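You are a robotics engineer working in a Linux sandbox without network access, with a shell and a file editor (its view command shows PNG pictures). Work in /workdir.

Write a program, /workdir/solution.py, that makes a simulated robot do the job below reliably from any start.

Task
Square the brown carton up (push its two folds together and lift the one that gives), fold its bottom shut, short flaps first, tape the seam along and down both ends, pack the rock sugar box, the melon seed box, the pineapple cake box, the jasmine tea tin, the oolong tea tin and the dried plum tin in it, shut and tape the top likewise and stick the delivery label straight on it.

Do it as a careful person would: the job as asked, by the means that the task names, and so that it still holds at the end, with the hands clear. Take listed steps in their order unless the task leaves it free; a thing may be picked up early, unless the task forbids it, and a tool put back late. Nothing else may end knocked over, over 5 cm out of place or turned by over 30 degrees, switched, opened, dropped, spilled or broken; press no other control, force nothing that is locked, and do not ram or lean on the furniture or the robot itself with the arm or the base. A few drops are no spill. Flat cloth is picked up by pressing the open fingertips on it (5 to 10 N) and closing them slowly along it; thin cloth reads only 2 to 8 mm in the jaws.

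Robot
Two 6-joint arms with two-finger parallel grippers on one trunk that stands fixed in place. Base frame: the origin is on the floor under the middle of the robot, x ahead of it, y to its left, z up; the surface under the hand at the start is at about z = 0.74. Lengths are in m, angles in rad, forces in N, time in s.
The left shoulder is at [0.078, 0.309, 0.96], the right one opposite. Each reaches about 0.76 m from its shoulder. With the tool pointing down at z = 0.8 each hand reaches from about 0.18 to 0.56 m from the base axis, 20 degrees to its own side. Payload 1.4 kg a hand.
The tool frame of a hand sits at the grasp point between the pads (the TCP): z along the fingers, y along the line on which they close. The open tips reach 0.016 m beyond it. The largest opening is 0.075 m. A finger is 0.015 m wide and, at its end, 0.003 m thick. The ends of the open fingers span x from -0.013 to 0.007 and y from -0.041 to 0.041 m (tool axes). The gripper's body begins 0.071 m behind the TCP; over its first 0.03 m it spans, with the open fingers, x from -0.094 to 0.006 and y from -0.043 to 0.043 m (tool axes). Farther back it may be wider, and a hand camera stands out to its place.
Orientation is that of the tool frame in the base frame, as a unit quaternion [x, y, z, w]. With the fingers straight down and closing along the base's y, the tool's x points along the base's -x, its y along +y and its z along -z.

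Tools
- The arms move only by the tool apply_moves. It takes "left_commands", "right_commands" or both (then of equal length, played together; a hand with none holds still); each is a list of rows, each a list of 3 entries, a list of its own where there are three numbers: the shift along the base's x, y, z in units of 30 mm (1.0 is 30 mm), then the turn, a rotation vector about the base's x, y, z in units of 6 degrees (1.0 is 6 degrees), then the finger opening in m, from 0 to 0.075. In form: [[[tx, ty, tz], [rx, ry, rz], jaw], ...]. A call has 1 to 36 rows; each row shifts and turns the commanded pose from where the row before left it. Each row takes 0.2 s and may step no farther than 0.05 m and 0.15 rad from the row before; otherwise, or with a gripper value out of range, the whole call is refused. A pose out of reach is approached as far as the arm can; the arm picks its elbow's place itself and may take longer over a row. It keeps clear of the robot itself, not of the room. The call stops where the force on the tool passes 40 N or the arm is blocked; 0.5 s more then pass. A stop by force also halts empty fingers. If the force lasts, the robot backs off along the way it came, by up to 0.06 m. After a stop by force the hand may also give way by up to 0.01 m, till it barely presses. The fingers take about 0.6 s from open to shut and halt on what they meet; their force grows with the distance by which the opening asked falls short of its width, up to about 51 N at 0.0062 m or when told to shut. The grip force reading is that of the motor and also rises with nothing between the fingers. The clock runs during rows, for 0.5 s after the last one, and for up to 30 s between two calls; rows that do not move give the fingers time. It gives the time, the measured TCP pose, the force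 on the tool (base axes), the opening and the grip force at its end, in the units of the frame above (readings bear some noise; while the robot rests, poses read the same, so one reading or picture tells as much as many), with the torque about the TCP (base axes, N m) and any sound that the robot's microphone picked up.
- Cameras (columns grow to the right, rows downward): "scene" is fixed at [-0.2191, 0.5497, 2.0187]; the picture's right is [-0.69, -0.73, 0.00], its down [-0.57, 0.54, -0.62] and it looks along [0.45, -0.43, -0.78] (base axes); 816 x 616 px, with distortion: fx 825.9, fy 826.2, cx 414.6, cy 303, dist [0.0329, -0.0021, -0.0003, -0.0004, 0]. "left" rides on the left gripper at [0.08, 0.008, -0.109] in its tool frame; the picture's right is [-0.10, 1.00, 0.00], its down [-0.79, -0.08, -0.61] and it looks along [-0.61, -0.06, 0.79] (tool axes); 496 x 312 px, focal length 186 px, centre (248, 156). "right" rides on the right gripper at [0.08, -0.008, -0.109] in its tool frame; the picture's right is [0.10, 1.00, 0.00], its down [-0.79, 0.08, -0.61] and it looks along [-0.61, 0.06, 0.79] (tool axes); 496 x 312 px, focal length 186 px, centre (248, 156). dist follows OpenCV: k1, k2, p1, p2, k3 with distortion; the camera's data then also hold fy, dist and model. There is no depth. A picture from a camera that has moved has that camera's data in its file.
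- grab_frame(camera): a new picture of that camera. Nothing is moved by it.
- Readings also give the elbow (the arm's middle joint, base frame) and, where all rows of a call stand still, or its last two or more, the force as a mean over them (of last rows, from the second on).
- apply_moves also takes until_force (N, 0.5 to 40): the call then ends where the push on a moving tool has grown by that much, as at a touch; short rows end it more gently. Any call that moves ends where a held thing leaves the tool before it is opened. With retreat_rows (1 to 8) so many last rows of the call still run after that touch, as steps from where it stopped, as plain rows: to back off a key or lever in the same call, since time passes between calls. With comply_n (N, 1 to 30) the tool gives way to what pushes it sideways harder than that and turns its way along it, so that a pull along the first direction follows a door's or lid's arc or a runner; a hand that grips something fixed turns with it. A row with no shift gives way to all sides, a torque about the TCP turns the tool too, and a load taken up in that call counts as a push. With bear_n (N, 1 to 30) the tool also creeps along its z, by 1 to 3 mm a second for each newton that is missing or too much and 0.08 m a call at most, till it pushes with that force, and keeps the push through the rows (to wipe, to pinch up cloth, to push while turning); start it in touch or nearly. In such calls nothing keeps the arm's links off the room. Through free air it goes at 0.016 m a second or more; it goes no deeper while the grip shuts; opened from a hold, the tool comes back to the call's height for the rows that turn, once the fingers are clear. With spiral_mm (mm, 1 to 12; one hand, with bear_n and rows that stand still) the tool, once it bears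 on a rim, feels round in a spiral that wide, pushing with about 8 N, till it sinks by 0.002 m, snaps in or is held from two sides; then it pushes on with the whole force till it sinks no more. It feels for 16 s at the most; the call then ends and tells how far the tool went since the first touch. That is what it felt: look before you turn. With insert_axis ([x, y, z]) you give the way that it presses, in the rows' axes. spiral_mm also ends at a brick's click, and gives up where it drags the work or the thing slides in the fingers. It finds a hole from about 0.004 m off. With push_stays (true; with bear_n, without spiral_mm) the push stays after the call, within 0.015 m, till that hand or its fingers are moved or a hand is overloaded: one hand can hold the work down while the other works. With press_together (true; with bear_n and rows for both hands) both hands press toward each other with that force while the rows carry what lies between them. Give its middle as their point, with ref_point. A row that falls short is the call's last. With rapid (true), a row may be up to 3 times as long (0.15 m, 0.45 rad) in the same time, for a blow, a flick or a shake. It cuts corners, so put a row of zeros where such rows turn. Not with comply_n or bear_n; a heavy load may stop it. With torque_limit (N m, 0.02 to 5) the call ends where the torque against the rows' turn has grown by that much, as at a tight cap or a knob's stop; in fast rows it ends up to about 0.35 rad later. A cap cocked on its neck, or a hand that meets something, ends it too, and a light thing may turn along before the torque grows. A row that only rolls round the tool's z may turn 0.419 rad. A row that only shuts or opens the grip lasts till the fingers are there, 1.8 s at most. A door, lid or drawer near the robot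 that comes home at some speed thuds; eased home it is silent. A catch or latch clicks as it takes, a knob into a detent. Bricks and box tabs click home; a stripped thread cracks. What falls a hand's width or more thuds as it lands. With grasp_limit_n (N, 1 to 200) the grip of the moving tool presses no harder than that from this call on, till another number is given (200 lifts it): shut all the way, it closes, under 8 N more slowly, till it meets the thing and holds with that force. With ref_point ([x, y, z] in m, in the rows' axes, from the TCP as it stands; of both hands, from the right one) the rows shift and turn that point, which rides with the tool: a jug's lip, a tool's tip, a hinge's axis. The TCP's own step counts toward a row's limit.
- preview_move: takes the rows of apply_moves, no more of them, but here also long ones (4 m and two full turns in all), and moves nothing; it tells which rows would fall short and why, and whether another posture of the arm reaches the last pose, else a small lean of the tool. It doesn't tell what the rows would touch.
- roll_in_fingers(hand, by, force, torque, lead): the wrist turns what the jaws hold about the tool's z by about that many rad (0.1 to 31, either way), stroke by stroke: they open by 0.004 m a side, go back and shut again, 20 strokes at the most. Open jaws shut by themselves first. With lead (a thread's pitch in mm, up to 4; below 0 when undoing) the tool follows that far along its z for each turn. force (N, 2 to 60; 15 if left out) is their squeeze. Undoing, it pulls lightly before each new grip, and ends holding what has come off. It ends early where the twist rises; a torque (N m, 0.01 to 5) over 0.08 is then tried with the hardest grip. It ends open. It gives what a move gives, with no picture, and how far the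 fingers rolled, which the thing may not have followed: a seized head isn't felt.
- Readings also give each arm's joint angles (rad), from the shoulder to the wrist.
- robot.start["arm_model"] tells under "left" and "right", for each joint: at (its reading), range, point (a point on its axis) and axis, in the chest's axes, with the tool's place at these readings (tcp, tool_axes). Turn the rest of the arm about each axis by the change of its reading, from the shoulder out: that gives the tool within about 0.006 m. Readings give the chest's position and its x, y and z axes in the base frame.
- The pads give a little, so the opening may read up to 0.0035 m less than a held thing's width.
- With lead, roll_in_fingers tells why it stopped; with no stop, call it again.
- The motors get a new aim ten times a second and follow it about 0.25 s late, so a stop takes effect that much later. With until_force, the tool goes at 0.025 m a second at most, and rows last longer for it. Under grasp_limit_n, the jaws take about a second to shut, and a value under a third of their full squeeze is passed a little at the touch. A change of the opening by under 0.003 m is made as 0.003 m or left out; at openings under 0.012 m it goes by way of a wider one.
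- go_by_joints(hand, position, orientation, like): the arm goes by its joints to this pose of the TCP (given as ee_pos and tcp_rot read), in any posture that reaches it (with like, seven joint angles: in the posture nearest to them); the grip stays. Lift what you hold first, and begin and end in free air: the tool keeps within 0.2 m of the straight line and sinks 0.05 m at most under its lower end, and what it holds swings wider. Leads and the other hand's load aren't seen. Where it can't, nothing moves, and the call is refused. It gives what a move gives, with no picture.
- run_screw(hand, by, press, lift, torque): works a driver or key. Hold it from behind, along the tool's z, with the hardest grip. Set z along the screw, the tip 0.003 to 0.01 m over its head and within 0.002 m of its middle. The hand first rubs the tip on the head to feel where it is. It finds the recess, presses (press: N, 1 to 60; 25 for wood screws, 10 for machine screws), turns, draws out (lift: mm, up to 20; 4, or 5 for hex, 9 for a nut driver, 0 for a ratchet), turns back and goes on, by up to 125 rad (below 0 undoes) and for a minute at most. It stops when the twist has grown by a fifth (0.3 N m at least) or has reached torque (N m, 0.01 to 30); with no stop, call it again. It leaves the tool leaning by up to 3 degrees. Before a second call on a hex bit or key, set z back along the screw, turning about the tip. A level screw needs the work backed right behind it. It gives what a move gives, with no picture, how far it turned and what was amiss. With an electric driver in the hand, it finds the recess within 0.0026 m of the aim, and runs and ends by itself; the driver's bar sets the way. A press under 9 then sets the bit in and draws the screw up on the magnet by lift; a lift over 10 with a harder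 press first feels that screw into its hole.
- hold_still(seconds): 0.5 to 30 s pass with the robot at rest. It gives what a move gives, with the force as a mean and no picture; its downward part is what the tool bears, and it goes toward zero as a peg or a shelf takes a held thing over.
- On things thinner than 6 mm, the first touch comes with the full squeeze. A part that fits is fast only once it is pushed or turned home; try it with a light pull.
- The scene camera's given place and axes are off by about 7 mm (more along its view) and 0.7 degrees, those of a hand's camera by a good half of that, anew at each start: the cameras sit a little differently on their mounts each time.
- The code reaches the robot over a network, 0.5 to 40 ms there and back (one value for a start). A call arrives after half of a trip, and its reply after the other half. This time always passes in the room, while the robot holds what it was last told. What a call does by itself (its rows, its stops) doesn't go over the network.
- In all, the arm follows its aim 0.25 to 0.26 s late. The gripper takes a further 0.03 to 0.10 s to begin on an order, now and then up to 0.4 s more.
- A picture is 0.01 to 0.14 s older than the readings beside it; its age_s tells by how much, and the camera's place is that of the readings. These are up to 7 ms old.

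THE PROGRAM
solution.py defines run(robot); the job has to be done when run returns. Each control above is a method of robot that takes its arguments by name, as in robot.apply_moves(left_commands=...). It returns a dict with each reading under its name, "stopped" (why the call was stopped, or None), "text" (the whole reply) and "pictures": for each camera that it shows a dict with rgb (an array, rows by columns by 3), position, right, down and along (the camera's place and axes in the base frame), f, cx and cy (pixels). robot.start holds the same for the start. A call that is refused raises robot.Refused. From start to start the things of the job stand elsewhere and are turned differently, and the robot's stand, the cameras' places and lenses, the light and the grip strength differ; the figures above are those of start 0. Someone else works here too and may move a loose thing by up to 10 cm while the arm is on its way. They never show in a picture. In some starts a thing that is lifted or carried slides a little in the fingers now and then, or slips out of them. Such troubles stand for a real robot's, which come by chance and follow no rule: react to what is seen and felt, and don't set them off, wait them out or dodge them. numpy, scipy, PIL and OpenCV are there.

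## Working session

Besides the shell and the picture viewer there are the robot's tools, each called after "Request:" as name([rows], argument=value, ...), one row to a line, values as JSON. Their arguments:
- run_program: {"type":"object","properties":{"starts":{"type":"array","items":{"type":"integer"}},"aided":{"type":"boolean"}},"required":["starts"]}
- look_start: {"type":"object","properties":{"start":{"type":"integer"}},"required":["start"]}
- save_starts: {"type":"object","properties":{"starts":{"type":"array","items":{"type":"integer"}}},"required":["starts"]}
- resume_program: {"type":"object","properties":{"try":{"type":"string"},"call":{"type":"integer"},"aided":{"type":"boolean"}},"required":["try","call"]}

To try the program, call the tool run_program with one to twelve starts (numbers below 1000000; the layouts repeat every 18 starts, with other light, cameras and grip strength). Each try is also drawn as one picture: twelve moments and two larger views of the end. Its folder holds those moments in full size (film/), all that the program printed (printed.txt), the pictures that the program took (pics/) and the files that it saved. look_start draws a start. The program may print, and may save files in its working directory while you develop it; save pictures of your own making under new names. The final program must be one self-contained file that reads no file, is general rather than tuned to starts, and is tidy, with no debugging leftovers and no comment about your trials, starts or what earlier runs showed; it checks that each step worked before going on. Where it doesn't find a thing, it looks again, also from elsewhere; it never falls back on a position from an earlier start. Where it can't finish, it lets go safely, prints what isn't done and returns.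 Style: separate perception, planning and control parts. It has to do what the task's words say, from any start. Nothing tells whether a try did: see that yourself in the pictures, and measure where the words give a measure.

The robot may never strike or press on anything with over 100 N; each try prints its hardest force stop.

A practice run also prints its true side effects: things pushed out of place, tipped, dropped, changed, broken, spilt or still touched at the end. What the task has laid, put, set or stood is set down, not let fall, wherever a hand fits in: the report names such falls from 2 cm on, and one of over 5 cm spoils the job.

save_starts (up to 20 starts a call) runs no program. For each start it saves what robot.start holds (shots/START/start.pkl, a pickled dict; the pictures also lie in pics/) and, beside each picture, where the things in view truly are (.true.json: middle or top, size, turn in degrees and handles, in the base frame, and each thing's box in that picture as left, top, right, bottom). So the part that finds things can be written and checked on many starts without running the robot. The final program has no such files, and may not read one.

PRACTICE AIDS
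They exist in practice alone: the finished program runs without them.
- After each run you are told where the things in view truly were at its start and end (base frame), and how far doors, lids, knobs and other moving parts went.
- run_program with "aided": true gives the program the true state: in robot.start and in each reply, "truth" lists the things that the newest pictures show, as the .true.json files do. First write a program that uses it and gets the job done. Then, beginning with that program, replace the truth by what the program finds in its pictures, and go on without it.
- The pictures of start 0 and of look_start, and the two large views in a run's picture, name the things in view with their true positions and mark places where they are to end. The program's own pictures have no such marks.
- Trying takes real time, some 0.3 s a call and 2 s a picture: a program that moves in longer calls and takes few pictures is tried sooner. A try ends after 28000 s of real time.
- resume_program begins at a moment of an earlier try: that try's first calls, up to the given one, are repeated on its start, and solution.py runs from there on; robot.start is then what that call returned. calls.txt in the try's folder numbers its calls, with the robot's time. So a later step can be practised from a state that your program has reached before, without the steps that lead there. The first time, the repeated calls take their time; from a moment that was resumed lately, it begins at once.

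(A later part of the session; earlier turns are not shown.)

```bash
cd /workdir && wc -l src/*.py
```

```text
   125 src/a_geometry.py
   196 src/b_arm.py
   266 src/c_things.py
   294 src/d_vision.py
   313 src/d_wfind.py
   212 src/e_travel.py
   144 src/f0_plan.py
   220 src/f1_carton.py
    97 src/f2_flaps.py
   153 src/f3_tape.py
   139 src/f5_goods.py
    68 src/f6_label.py
   201 src/g_control.py
   233 src/h_work.py
   141 src/i_setup.py
    98 src/j_pack.py
    92 src/k_job.py
  2992 total
```

```bash
cd /workdir && cat src/d_wfind.py
```

```text
# ======================================================================================
# Perception: finding things
# ======================================================================================

SCENE = 'scene'
SURE = 0.45         # share of an outline that has to lie on edges of the pictures


def placed(thing, values):
    return replace(thing, place=vec(values[0], values[1], thing.place[2]), yaw=values[2])


def hiding(things):
    return [replace(solid, colour=None) for solid in solids_of(things)]


def fit_thing(make, guess, spread, views, others):
    """The thing, made from values that begin with its place, whose outline fits best; and the fit.

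    Each view is allowed a small error of its own, in height and in its line of sight.
    """
    cover, thing, size = hiding(others), make(guess), len(guess)

    def scene(values):
        solids = make(values).solids() + cover
        return [(replace(view, position=view.position + error[0] * Z, centre=view.centre + error[1:]), solids)
                for view, error in zip(views, values[size:].reshape(-1, 3))]

    views = [view for view in views if any(view.shows(solid.block().corners()).any() for solid in thing.solids())]
    reach = max([view.focal[0] * 2 * spread[0] / norm(thing.place - view.position) for view in views] + [7])
    fit = fit_outlines(scene, [*guess] + [0, 0, 0] * len(views), [*spread] + [0.0015, 0.4, 0.4] * len(views),
                       (int(min(reach, 24)), 5, 3) if views else ())
    return make(fit.values), fit


def refine(thing, views, others=(), shift=0.012, spin=8.0):
    """The thing in the place nearby where its outline fits best, and the fit."""
    return fit_thing(functools.partial(placed, thing), [*thing.place[:2], thing.yaw], [shift, shift, spin], views, others)


def colour_spots(thing):
    """By colour: points spread over the solids of a thing and points on the table around it, about its place."""
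    solids, spots = [s for s in placed(thing, NONE).solids() if s.colour and s.block().half[0] > 0.02], {}
    for solid in solids:
        half = solid.shape.corners.max(axis=0) * (0.75 if solid.block().is_round else 0.92)
        steps = [np.linspace(-h, h, min(6, max(2, round(h / 0.012)))) if h > 0.006 else [h] for h in half]
        steps[2] = steps[2][-1:] if solid.axes[2, 2] > 0.9 else steps[2]
        spots.setdefault(solid.colour, []).extend(solid.middle + solid.axes @ p for p in itertools.product(*steps))
    corners = np.vstack([solid.block().corners() for solid in solids])
    around = [at_height(corners[(corners @ heading(a)).argmax()] + 0.025 * heading(a), TABLE) for a in range(15, 360, 30)]
    return {colour: (np.array(points[::1 + len(points) // 40]), np.array(around)) for colour, points in spots.items()}


def likely_places(thing, views, low, high, yaws, step):
    """The places (x, y, yaw) where the pictures show all the colours of a thing and not around it, best first."""
    grid = np.array(list(itertools.product(np.arange(low[0], high[0], step), np.arange(low[1], high[1], step), [0])))

    def mean_at(view, shown, spots):
        points = (grid[:, None] + spots).reshape(-1, 3)
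        column, row = np.clip(view.project(points) + 1.5, 0, vec(*shown.shape[::-1]) - 1).astype(int).T
        return shown[row, column].reshape(len(grid), -1).mean(axis=1)

    by_colour = []
    for colour, (spots, around) in colour_spots(thing).items():
        by_colour.append(np.zeros((len(yaws), len(grid))))
        for view in views:
            own = likeness(view.rgb, colour)
            inside, outside = np.pad((own - 0.3) * (view.hidden == 0), 1), np.pad(own * (view.hidden == 0), 1)
            for i, R in enumerate(turn(Z, yaw) for yaw in yaws):
                by_colour[-1][i] += mean_at(view, inside, spots @ R.T) - 0.7 * mean_at(view, outside, around @ R.T)
    scores = np.mean(by_colour, axis=0) + np.min(by_colour, axis=0)
    while scores.max() > 0.05:
        i, k = np.unravel_index(scores.argmax(), scores.shape)
        yield vec(grid[k, 0], grid[k, 1], yaws[i])
        scores[:, np.linalg.norm(grid - grid[k], axis=1) < 0.045] = 0


def search(thing, views, low, high, yaws, others=(), step=0.012):
    """Look for a thing anywhere between two corners; None if it isn't seen."""
    thing = replace(thing, place=TABLE * Z)
    spins = (-45, 0, 45, 90) if isinstance(thing, Good) and not thing.is_round else (0,)
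    found = []
    for values in itertools.islice(likely_places(thing, views, low, high, yaws, step), 3):
        found += [refine(placed(thing, values + spin * Z), views, others, 0.012, 12) for spin in spins]
    found = [(candidate, fit) for candidate, fit in found if fit.share > SURE and not any(
        block.distance(candidate.place + 0.015 * Z) < 0.005 for block in blocks_of(others))]
    return max(found, key=lambda pair: pair[1].found * pair[1].share)[0] if found else None


def find_again(thing, views, others, shift=0.01, spin=5.0):
    """The thing near its last place or, if it has been moved, a little way off; None if it isn't seen well."""
    found, fit = refine(thing, views, others, shift, spin)
    if fit.share < 0.65:
        yaws = thing.yaw + (np.zeros(1) if isinstance(thing, Good) else np.arange(-48, 49, 8))
        moved = search(thing, views, thing.place - 0.15, thing.place + 0.15, yaws, others)
        if moved is not None:
            found, fit = max((found, fit), refine(moved, views, others, 0.01, 5), key=lambda pair: pair[1].share)
    return found if fit.share > SURE and fit.found > 14 and fit.spread[:2].max() < 0.002 else None


def refine_carton(carton, views, others):
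    """Like refine, but the carton's shear and the angles of its folded flaps are fitted as well."""
    if isinstance(carton, FlatCarton):
        return refine(carton, views, others)

    def make(values):
        return replace(placed(carton, values), shear=values[3], flaps=dict(zip(carton.flaps, np.minimum(values[4:8], 96))))

    rigid = carton.taped or max(carton.flaps.values()) > 30
    return fit_thing(make, [*carton.place[:2], carton.yaw, carton.shear, *carton.flaps.values()],
                     [0.012, 0.012, 5, 1 if rigid else 7] + [
                         0.1 if carton.is_shut() else 8 if 5 < angle < 88 else 2 for angle in carton.flaps.values()],
                     views, others)


def find_carton(guesses, views, others):
    """The carton in the likeliest of several shapes, near their places or a little way off; None if it isn't seen."""
    def worth(pair):
        """In doubt, a flap counts as less folded."""
        return pair[1].found * pair[1].share * (1 - 0.0006 * sum(getattr(pair[0], 'flaps', UNFOLDED).values()))

    found, fit = max((refine_carton(guess, views, others) for guess in guesses), key=worth)
    if fit.share < SURE + 0.05:
        moved = [refine_carton(placed(guess, values), views, others) for guess in guesses
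                 for values in itertools.islice(likely_places(guess, views, guess.place - 0.16, guess.place + 0.16,
                                                              guess.yaw + np.arange(-48, 49, 8), 0.016), 1)]
        found, fit = max([(found, fit)] + moved, key=worth)
    found, fit = refine_carton(found, views, others)
    return found if fit.share > SURE and fit.spread[:2].max() < 0.002 else None


def find_label(carton, views):
    """The label on the carton's top; None if it isn't seen there."""
    label, fit = max((refine(label_on(carton, half), views, [carton], 0.015, 6) for half in (-1, 1)),
                     key=lambda pair: pair[1].found * pair[1].share)
    return label if fit.share > SURE and fit.found > 14 else None


def in_sight(eye, spots, facing, things):
    """Which of the spots, on a face that looks one way, can be seen from a point."""
    distance = np.linalg.norm(spots - eye, axis=1)
    rays = (spots - eye) / distance[:, None]
    return np.all([rays @ facing < -0.25] + [s.reach_of_rays(eye, rays) > distance - 0.012 for s in solids_of(things)], axis=0)


def colours_at(view, spots):
    return view.sample(view.project(spots)[None])[0]


def colour_share(view, spots, colour, things):
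    """How many of the spots that a view shows from above have a colour; None if it shows too few."""
    shown = view.shows(spots) & in_sight(view.position, spots, Z, things)
    return likeness(colours_at(view, spots[shown]), colour).mean() if shown.mean() > 0.3 else None


def tape_shown(view, carton, spots, facing):
    """Which of the spots on the carton a view shows with tape on them, which is deeper in colour than the board."""
    lanes = [spots + off * carton.across for off in (-0.05, -0.008, 0.008, 0.05)]
    depth = [chroma(colours_at(view, lane)).sum(axis=1) for lane in lanes]
    shown = np.all([view.shows(lane) for lane in lanes], axis=0) & in_sight(view.position, spots, facing, [carton])
    return shown & (np.minimum(depth[1], depth[2]) - (depth[0] + depth[3]) / 2 > 0.22)


def confirmed(things, views):
    """Those of the named things whose outlines the views bear out."""
    def is_seen(name):
        solids = things[name].solids() + hiding(thing for other, thing in things.items() if other != name)
        outlines = [Outline(view, solids, 3) for view in views]
        return sum(o.share() * len(o.pixels) for o in outlines) > SURE * sum(len(o.pixels) for o in outlines)

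    return {name: thing for name, thing in things.items() if is_seen(name)}


def find_on_table(views, known):
    """Add to the known things, by name, those that the views show."""
    wanted = [('carton', FlatCarton(NONE, 0), (0.2, -0.55), (0.7, 0.15), np.arange(-150, -29, 6), 0.02),
              ('gun', Gun(NONE, 0), (0.25, -0.85), (0.75, -0.25), np.arange(-180, 180, 12), 0.016),
              ('feeder', Feeder(NONE, 0), (0.4, -0.45), (0.9, 0.3), np.arange(-60, 61, 12), 0.014)]
    wanted += [(good.name, good, (0.15, -0.3), (0.9, 0.55), [0], 0.01) for good in GOODS]
    known = dict(known)
    for name, thing, low, high, yaws, step in wanted:
        thing = known.get(name) or search(thing, views, low, high, yaws, list(known.values()), step)
        if thing is not None:
            known[name] = thing
    return known


class TableMap:
    """Where the table is, and what stands on it apart from the known things."""
    LOW, CELL, SHAPE = vec(0.1, -0.95), 0.01, (85, 155)

    def __init__(self, views, things):
        cells = np.indices(self.SHAPE).reshape(2, -1).T
        spots = np.column_stack([self.LOW + self.CELL * cells, np.full(len(cells), TABLE)])
        solids = solids_of(things)
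        votes, seen = np.zeros(len(spots)), np.zeros(len(spots))
        for view in views:
            rays = spots - view.position
            clear = view.shows(spots) & (rays[:, 2] < -0.3 * np.linalg.norm(rays, axis=1))
            for solid in solids:
                clear[clear] = solid.reach_of_rays(view.position, rays[clear]) > 1
            rgb = view.sample(view.project(spots).reshape(*self.SHAPE, 2)).reshape(-1, 3)
            votes += clear * likeness(rgb, 'table') * (rgb.max(axis=1) < 0.68)
            seen += clear
        under = np.min([block.distance(spots) for block in blocks_of(things)], axis=0) < 0.025
        bare = ((votes > 0.45 * seen) | under).reshape(self.SHAPE).astype(np.uint8)
        bare = cv2.morphologyEx(bare, cv2.MORPH_OPEN, np.ones((4, 4), np.uint8))
        parts = cv2.connectedComponents(bare, connectivity=4)[1]
        top = parts == np.bincount(parts[under.reshape(self.SHAPE) & (parts > 0)]).argmax()
        self.top = cv2.fillConvexPoly(np.zeros_like(bare), cv2.convexHull(cv2.findNonZero(top.astype(np.uint8))), 1)
        taken = (seen.reshape(self.SHAPE) > 0) & (bare == 0) & (np.maximum.accumulate(
            cv2.erode(self.top, np.ones((7, 7), np.uint8)), axis=0) > 0)
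        self.taken = cv2.morphologyEx(taken.astype(np.uint8), cv2.MORPH_OPEN, np.ones((4, 4), np.uint8))
        self.room = cv2.distanceTransform(self.top, cv2.DIST_L2, 3) * self.CELL

    def room_at(self, points):
        """How far points are from the table's edge."""
        cells = np.rint((np.atleast_2d(points)[:, :2] - self.LOW) / self.CELL).astype(int)
        return self.room[tuple(np.clip(cells, 0, np.array(self.SHAPE) - 1).T)]

    def blocks(self, strip=6):
        """The unknown things, each reaching from its front to the far side: tools beside the work, boards behind it."""
        blocks = []
        for first in range(0, self.SHAPE[1] - strip, strip):
            rows = np.flatnonzero(self.taken[:, first:first + strip].sum(axis=1) >= strip / 2)
            if len(rows):
                front = self.LOW + self.CELL * vec(rows[0], first + strip / 2 - 0.5)
                is_beside = self.top[:rows[0]].any(axis=1).sum() * self.CELL < 0.38
                blocks.append(standing_block(front + vec(0.3, 0), (0.6, strip * self.CELL, 0.15 if is_beside else 0.3)))
        return blocks


# ======================================================================================
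# Perception: calibration
# ======================================================================================

TOUCH_GIVE = 0.0015     # how far arm and fingertips give, unread, when they bear on the table


@dataclass
class Shot:
    """A picture with its camera as given, and the joint readings of the arm that carries it."""
    camera: str
    view: View
    joints: np.ndarray = None


class Calibration:
    """How the arms and the cameras truly stand: nine errors for each arm, then six for each camera."""
    SPREAD = np.concatenate([[0.015, 0.015, 0.015, 0.05, 0.04, 0.04, 0.004, 0.004, 0.004]] * 2
                            + [[0.004] * 3 + [0.005] * 3] * 2 + [[0.007, 0.007, 0.012] + [0.012] * 3])

    def __init__(self, values=np.zeros(len(SPREAD))):
        self.values = values
        self.arm = {LEFT: Arm(LEFT, values[:9]), RIGHT: Arm(RIGHT, values[9:18])}
        self.mount = dict(zip((LEFT, RIGHT, SCENE), values[18:].reshape(3, 6)))

    def view(self, shot):
        view, error = shot.view, self.mount[shot.camera]
        position, axes = view.position + view.axes @ error[:3], view.axes @ from_rotvec(error[3:])
        if shot.camera != SCENE:
            (p0, R0), (p, R) = ideal_pose(shot.camera, shot.joints), self.arm[shot.camera].pose(shot.joints)
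            position, axes = p + R @ R0.T @ (position - p0), R @ R0.T @ axes
        return replace(view, position=position, axes=axes)


def match_freely(view, solids, pivot):
    """The outline of solids, matched to a picture whose camera may be well off; None if there is no match."""
    def scene(values):
        E = from_rotvec(values[3:])
        return [(replace(view, position=pivot + values[:3] + E @ (view.position - pivot), axes=E @ view.axes), solids)]

    fit = fit_outlines(scene, np.zeros(6), [0.018] * 3 + [0.05] * 3, (32, 10, 4), 1500)
    return Outline(*scene(fit.values)[0], 3) if fit.share > 0.5 and fit.found > 25 else None


def calibrate(shots, things, touches=()):
    """Fit the errors of the arms and cameras, and the places of the things, to all the pictures at once.

    Touches are hands with their joint readings while their shut fingers bore on the table.
    Returns the calibration, the things and how many pictures of each camera agreed.
    """
    given, size = Calibration(), len(Calibration.SPREAD)
    solids = solids_of(things.values())
    matches = [(shot, Outline(shot.view, solids, 3) if shot.camera == SCENE else
                match_freely(given.view(shot), solids, ideal_pose(shot.camera, shot.joints)[0])) for shot in shots]
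    matches = [(shot, outline) for shot, outline in matches if outline is not None]

    def unpack(values):
        return Calibration(values[:size]), {name: placed(thing, pose) for (name, thing), pose
                                            in zip(things.items(), values[size:].reshape(-1, 3))}

    def scene_of(chosen):
        def scene(values):
            calibration, moved = unpack(values)
            solids = solids_of(moved.values())
            return [(calibration.view(shot), solids) for shot in chosen]
        return scene

    def misses(values):
        arm = Calibration(values[:size]).arm
        return [(lowest_of_tips(*arm[hand].pose(q)) - TABLE + TOUCH_GIVE) / 0.0008 for hand, q in touches]

    guess = np.concatenate([np.zeros(size)] + [[*thing.place[:2], thing.yaw] for thing in things.values()])
    spread = np.concatenate([Calibration.SPREAD] + [[0.03, 0.03, 10]] * len(things))
    used, outlines = zip(*matches)
    fit = fit_outlines(scene_of(used), guess, spread, (40, 6, 3, 3), 0, outlines, misses)
    agreed = dict.fromkeys((LEFT, RIGHT, SCENE), 0)
    for shot, (view, solids) in zip(shots, scene_of(shots)(fit.values)):
        agreed[shot.camera] += int(Outline(view, solids, 3).share() > SURE)
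    return *unpack(fit.values), agreed
```

```bash
cd /workdir && cat src/h_work.py src/i_setup.py
```

```text
# ======================================================================================
# The job: looking and getting about
# ======================================================================================

MIDDLE = vec(0.39, -0.14, TABLE)        # where both hands work well on the carton
NAMES = ['carton', 'gun', 'feeder'] + [good.name for good in GOODS]
BEFORE_LOOKING = [standing_block(vec(0.5, -0.1), (0.9, 1.6, 0.09)), standing_block(vec(0.9, -0.3), (0.5, 1.2, 0.33)),
                  standing_block(vec(0.6, -0.9), (0.9, 0.5, 0.17))]


class Workplace:
    """The robot with what it knows of the things around it."""

    def __init__(self, robot):
        self.arms = Arms(robot)
        self.eyes = Eyes(self.arms)
        self.things, self.packed = {}, []
        self.shapes = []        # those that the carton has gone through since it was last seen
        self.table, self.fixtures, self.gun_home = None, BEFORE_LOOKING, None
        scene = View.of(robot.start['pictures'][SCENE])
        self.scene_camera = scene.position
        self.parked = {hand: parking_posture(self.arms.arm[hand], scene, self.fixtures) for hand in SIDE}

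    @property
    def carton(self):
        return self.things['carton']

    def others(self, *names):
        return [thing for name, thing in self.things.items() if name not in names]

    def space(self, hand, *without, extra=(), alone=False):
        """What a hand has to keep clear of, leaving out the named things."""
        return Space(self.arms.arm[hand], blocks_of([*self.others(*without), *extra]) + self.fixtures,
                     None if alone else self.arms.balls(OTHER[hand]), self.arms.load[hand])

    def travel_to(self, hand, q, jaw, *without):
        self.arms.by_joints(hand, plan_travel(self.space(hand, *without), self.arms.joints(hand), q, jaw), jaw)

    def travel(self, hand, waypoint, *without):
        self.travel_to(hand, self.arms.arm[hand].joints(waypoint.p, waypoint.R)[0], waypoint.jaw, *without)

    def park(self, *hands):
        for hand in hands or SIDE:
            if norm(self.arms.joints(hand) - self.parked[hand]) > 0.15:
                self.travel_to(hand, self.parked[hand], self.arms.command[hand][2])

    def planner(self, name='carton', *without):
        """A planner for work on the named thing that begins with the arms parked."""
        return Planner(self.arms.arm, self.parked, self.arms.load,
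                       blocks_of(self.others(name, *without)) + self.fixtures, self.table)

    def perform(self, legs, name='carton'):
        """Go through the legs of a manoeuvre, checking after each that the hands did as planned."""
        arms, felt = self.arms, dict.fromkeys(SIDE, 0.0)
        for leg in legs:
            if leg.after and name == 'carton':
                self.shapes += [self.carton, *passing(self.carton, leg.after)]
            chains = {hand: [w.shifted(felt[hand] * Z) for w in chain] for hand, chain in leg.chains.items()}
            ends = {hand: chain[-1] for hand, chain in chains.items()}
            if leg.speed:
                arms.follow(leg.speed, leg.rows, **chains)
            if leg.exact or leg.level:
                arms.settle(ends, leg.level)
            for hand, waypoint in ends.items():
                if not leg.speed:
                    self.travel(hand, waypoint)
                if norm(arms.pose(hand)[0] - waypoint.p) > leg.slack:
                    raise Trouble(f'the {hand} hand is not where it should be')
                if leg.width and not leg.width[0] < arms.width(hand) < leg.width[1]:
                    raise Slipped(f'the {hand} hand does not hold what it should')
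                if leg.feels:
                    felt[hand] += (arms.pose(hand)[0] - waypoint.p)[2]
            if leg.sound and not arms.heard(leg.sound):
                raise Trouble('the tape does not come off the roll')
            if leg.hold:
                arms.wait(leg.hold)
            if leg.after:
                self.things[name] = leg.after

    def manoeuvre(self, options, what, name='carton', floor=0.0):
        legs, _ = self.planner(name).choose(options, self.things[name], floor)
        if legs is None:
            raise Trouble(f'no way to {what}')
        self.perform(legs, name)

    def inspect(self, *guesses, looks=1):
        """See how the carton stands: as believed or as one of the guesses. Both hands must be free."""
        carton, others, views = self.things['carton'], self.others('carton'), []
        target = carton.hull().middle
        for hand in (RIGHT, LEFT):
            self.park(OTHER[hand])
            q = watching(self.space(hand), target, self.scene_camera, self.arms.joints(hand))
            self.travel_to(hand, self.parked[hand] if q is None else q, OPEN)
            views += [self.eyes.look(hand), self.eyes.look(SCENE)]
            found = find_carton([carton, *guesses], views, others) if len(views) >= 2 * looks else None
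            if found is not None:
                self.things['carton'], self.shapes = found, []
                self.park(hand)
                return found
        raise Trouble('the carton is not to be seen as it should be')

    def shoot_from(self, hand, q):
        self.travel_to(hand, q, OPEN)
        return self.eyes.shoot(hand)

    def find(self, name, hand, from_here=False):
        """Find a thing anew with a free hand's camera and the scene camera, and failing that from elsewhere."""
        thing, others, views = self.things[name], self.others(name), []
        target = thing.place + 0.03 * Z
        first = None if from_here else watching(self.space(hand), target, self.scene_camera, self.arms.joints(hand))
        for turn_of_looking in range(4):
            if turn_of_looking:
                self.park(hand)
                hand = OTHER[hand] if self.arms.load[OTHER[hand]] is None else hand
                views.append(self.eyes.look(SCENE))
                first = next(reversed(varied_viewpoints(self.space(hand), [target] * turn_of_looking)), None)
            if first is not None:
                self.travel_to(hand, first, OPEN)
            views += [self.eyes.look(hand)] + [self.eyes.look(SCENE) for _ in range(not turn_of_looking)]
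            found = find_again(thing, views, others)
            if found is not None:
                self.things[name] = found
                return found
        raise Trouble(f'the {name} is not to be seen')

    def views_of(self, spots, facing=Z):
        """Views of spots on a face, one after the other: the scene camera's, then those of the free hands."""
        self.park()
        yield self.eyes.look(SCENE)
        options = facing_viewpoints({hand: self.space(hand) for hand in SIDE}, spots, facing, self.others())
        for hand, q in options[:1] + options[len(options) // 3:][:1]:
            self.travel_to(hand, q, OPEN)
            view = self.eyes.look(hand)
            self.park(hand)
            yield view

    def is_there(self, good):
        """Whether the top of a good, or the label, shows its colour where it is believed to be."""
        spots = good.top_spots()
        shares = (colour_share(view, spots, good.colour, self.others()) for view in self.views_of(spots))
        return any(share is not None and share > 0.25 for share in shares)

    def refresh(self):
        """Notice, in a picture of the whole table, which things have been moved."""
        view = self.eyes.look(SCENE)
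        for name, thing in list(self.things.items()):
            outline = Outline(view, thing.solids() + hiding(self.others(name)), 3)
            if name != 'carton' and len(outline.pixels) > 10 and outline.share() < SURE:
                self.things[name] = find_again(thing, [view], self.others(name)) or thing

    def draw_back(self, hand):
        """Stop pushing, and draw the hand with what it holds back from whatever it is at."""
        arms = self.arms
        arms.relax(hand)
        space, here = self.space(hand), arms.here(hand)
        if space.clearance(arms.joints(hand), arms.width(hand)) < 0.02:
            ways = [[here.shifted(t * way) for t in (0.3, 0.6, 1)] for up in (0.07, 0.12, 0.2, 0.03)
                    for way in (up * Z, up * Z - 0.04 * here.R[:, 2], -up * here.R[:, 2])]
            arms.go(hand, *max(ways, key=lambda way: sum(min(0.3, merit(space, [w], True)) for w in way)), speed=0.06)

    def back_off(self, hand):
        """Let go, and draw the hand back."""
        arms = self.arms
        arms.load[hand] = None
        if arms.command[hand][2] == 0 and arms.width(hand) > 0.001:
            arms.go(hand, arms.here(hand, jaw=min(OPEN, arms.width(hand) + 0.02)), speed=0.03, rows=6)
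        self.draw_back(hand)

    def attempt(self, step, *arguments, tries=4):
        """Do a step; after trouble, draw back, look again and go on from what is seen."""
        for left in reversed(range(tries)):
            try:
                if left < tries - 1:
                    self.recover()
                return step(*arguments)
            except Trouble as trouble:
                if not left:
                    raise
                print(f'Trying again: {trouble}.')

    def recover(self):
        self.arms.relax(*SIDE)
        for hand in SIDE:
            self.back_off(hand)
        self.park()
        if self.things:
            self.refresh()
            self.inspect(*self.shapes, looks=2 if self.shapes else 1)

    def survey(self):
        """Find all the things, and learn how the arms and cameras truly stand."""
        self.park()
        shots = [self.eyes.shoot(SCENE)]
        known = find_on_table([shots[0].view], {})
        if 'carton' not in known:
            raise Trouble('the carton is not to be seen')
        carton = known['carton'].place
        goods = np.mean([known[g.name].place for g in GOODS if g.name in known] + [carton + vec(0.05, 0.33, 0)], axis=0)
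        gun = known['gun'].place if 'gun' in known else carton + vec(0.04, -0.33, 0)
        feeder = known['feeder'].place if 'feeder' in known else carton + vec(0.22, 0.1, 0)
        between = (goods + carton) / 2
        targets = {LEFT: [goods, between, goods - 0.1 * X, (goods + feeder) / 2, between, goods + 0.1 * X, between],
                   RIGHT: [gun, (gun + carton) / 2, gun, between, (feeder + carton) / 2, between, goods]}
        for hand in SIDE:
            shots += [self.shoot_from(hand, q) for q in varied_viewpoints(self.space(hand), targets[hand])]
            self.park(hand)
        for _ in range(2):
            calibration, known, agreed = calibrate(shots, known)
            views = [calibration.view(shot) for shot in shots]
            known = find_on_table(views, confirmed(known, views))
        if min(agreed[hand] for hand in SIDE) < 4:
            raise Trouble('the cameras do not agree with each other')
        missing = [name for name in NAMES if name not in known]
        if missing:
            raise Trouble('not to be seen: ' + ', '.join(missing))
        self.eyes.adopt(calibration)
        self.things, self.table = known, TableMap(views, known.values())
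        self.fixtures = self.table.blocks()
        touches = [*self.touch_table(LEFT, goods, MIDDLE, between), *self.touch_table(RIGHT, between, MIDDLE, gun)]
        calibration, self.things, _ = calibrate(shots, known, touches)
        self.eyes.adopt(calibration)
        self.gun_home = self.things['gun']

    def touch_table(self, hand, *targets):
        """Bear on the table near each target; yields the hand with its joint readings there."""
        for touch in table_touches(self.space(hand), self.table, targets):
            above = touch.shifted(0.05 * Z, force=NONE)
            self.perform([reach(hand, above), move(hand, above.shifted(-0.04 * Z), touch.shifted(-0.004 * Z), rows=4)])
            yield hand, self.arms.joints(hand)
            self.arms.go(hand, above.shifted(-0.045 * Z), above, rows=2)
        self.park(hand)


# ======================================================================================
# The job: setting the carton up, shutting and taping it
# ======================================================================================

TAPING_PLACE = vec(0.44, -0.14, TABLE)
FOLDED = {LEFT: 72, RIGHT: 45, FAR: 33, NEAR: 33}   # a flap that rests at this angle is folded well enough


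class Setting(Workplace):
    """The steps that are done to the carton. Each goes on from what is seen, so that it can be tried again."""

    tape_begun = False      # whether the seam that is worked on may have some tape on it

    def make_room(self, work, place, yaw, leeway, enough, planner=None):
        """Slide the carton to where some work is comfortable, and on from there if it ends too far off."""
        for share in (1, 0.6, 0.3):
            station = (planner or self.planner()).station(self.carton, place, yaw, leeway, work, share * enough)
            if station is self.carton:
                return
            for goal in self.planner().route(self.carton, station):
                self.manoeuvre(shifting(self.carton, moved_to(self.carton, goal)), 'move the carton')
                self.inspect()

    def square_up(self):
        if self.carton.lying and self.carton.shear < 68:
            self.make_room(lambda c: [(squaring(c), c)], MIDDLE - 0.02 * Y, -96, 20, 0.4)
            self.manoeuvre(squaring(self.carton), 'square the carton up')
            if self.inspect(*self.shapes).shear < 68:
                raise Trouble('the carton is not square yet')

    def roll(self):
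        self.make_room(lambda c: [(rolling(c), c)], MIDDLE, -88, 20, 0.35)
        before = self.carton
        self.manoeuvre(rolling(before), 'roll the carton')
        if self.inspect(before).lying == before.lying:
            raise Trouble('the carton has not rolled')

    def stand_up(self):
        if self.carton.lying:
            self.square_up()
            self.roll()

    def turn_over(self):
        while self.carton.lying or not self.carton.taped:
            self.roll()

    def fold_short_flaps(self):
        """Goods under the right flap keep it from being bent in as far as the left one."""
        farthest = {RIGHT: 92 if self.packed else 135, LEFT: 135}
        due = [side for side in farthest if self.carton.flaps[side] < FOLDED[side]]
        for i, side in enumerate(due):
            self.make_room(lambda c: [(folding_short(c, later, farthest[later]), c) for later in due[i:]],
                           MIDDLE + 0.03 * Y, -88, 25, 0.2 if i else 0.35)
            self.manoeuvre(folding_short(self.carton, side, farthest[side]), f'fold the {side} flap')
            if self.inspect().flaps[side] < FOLDED[side]:
                raise Trouble(f'the {side} flap has sprung back')

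    def fold_long_flaps(self):
        due = [side for side in (FAR, NEAR) if self.carton.flaps[side] < FOLDED[side]]
        for i, side in enumerate(due):
            self.make_room(lambda c: [(folding_long(c, later), c) for later in due[i:]], TAPING_PLACE, -55, 32,
                           0.2 if i else 0.35)
            self.manoeuvre(folding_long(self.carton, side), f'fold the {side} flap')
            if self.inspect().flaps[side] < FOLDED[side]:
                raise Trouble(f'the {side} flap has sprung back')

    def slide_gun(self, goal):
        self.manoeuvre(nudging_gun(self.things['gun'], goal), 'turn the tape gun', 'gun')
        self.park(RIGHT)
        self.find('gun', RIGHT)

    def take_gun(self):
        """Take the gun up for taping; returns how it lay."""
        arms = self.arms
        staging = gun_staging(self.planner('gun'), self.find('gun', RIGHT))
        if staging is not self.things['gun']:
            self.slide_gun(staging)
        self.manoeuvre(taking_gun(self.things['gun']), 'take the tape gun', 'gun')
        grasp, arms.load[RIGHT] = arms.here(RIGHT), TAPING_GRIP.load()
        self.perform([move(RIGHT, grasp.shifted(0.01 * Z), grasp.shifted(0.06 * Z), rows=4, width=HANDLE_WIDTH)])
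        return self.things.pop('gun')

    def put_gun_down(self, gun):
        """Lay the gun back as it lay. If it has slipped out of the fingers, that is where to look for it."""
        arms, down = self.arms, TAPING_GRIP.waypoint(*gun.pose())
        if arms.width(RIGHT) < HANDLE_WIDTH[0] / 2:
            arms.load[RIGHT], self.things['gun'] = None, gun
            return
        self.park(LEFT)
        self.perform([reach(RIGHT, down.shifted(0.06 * Z)), move(RIGHT, down.shifted(0.012 * Z), rows=4, exact=True),
                      move(RIGHT, down.shifted(0.002 * Z), rows=4)])
        arms.load[RIGHT], self.things['gun'] = None, gun
        self.perform([move(RIGHT, down, rows=4), release(RIGHT, replace(down, jaw=0.05)),
                      move(RIGHT, down.shifted(0.085 * Z, jaw=0.05))])

    def is_taped(self):
        """Whether tape shows all along the seam and down both ends."""
        for spots, facing in self.carton.tape_spots():
            covered = np.zeros(len(spots), bool)
            for view in self.views_of(spots, facing):
                covered |= tape_shown(view, self.carton, spots, facing)
                if covered.all():
                    break
            if covered.mean() < 0.8:
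                return False
        return True

    def lay_tape(self):
        """With the gun in hand, run it over the seam. Where tape lies already, none is heard to come off the roll."""
        arms, sound = self.arms, None if self.tape_begun else 'rip'
        self.tape_begun, arms.sounds = True, []
        self.manoeuvre(taping_on(self.carton, sound), 'tape the seam')
        sunk = (on_seam(self.carton, up=ROLLER_RADIUS) - TAPING_GRIP.roller(*arms.pose(RIGHT)))[2]
        self.manoeuvre(taping_off(self.carton, sound, sunk), 'tape the left end', floor=-0.5)

    def tape(self):
        if not (self.carton.is_shut() and self.is_taped()):
            self.fold_long_flaps()
            planner = self.planner('carton', 'gun')
            planner.loads = {LEFT: None, RIGHT: TAPING_GRIP.load()}
            self.make_room(lambda c: [(taping_on(c), c), (taping_off(c), c.with_flaps(**SHUT))], TAPING_PLACE, -46, 18, 0.45,
                           planner)
            gun = self.take_gun()
            try:
                self.lay_tape()
            except Trouble:
                self.draw_back(RIGHT)
                self.back_off(LEFT)
                raise
            finally:
                self.put_gun_down(gun)
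            if not self.inspect(self.carton.with_flaps(near=55, far=55)).is_shut() or not self.is_taped():
                raise Trouble('the seam is not taped')
        self.tape_begun = False

    def put_gun_home(self):
        gun, home = self.find('gun', RIGHT), self.gun_home
        if norm(gun.place - home.place) > 0.025 or abs(wrap(gun.yaw - home.yaw)) > 18:
            self.slide_gun(home)
```

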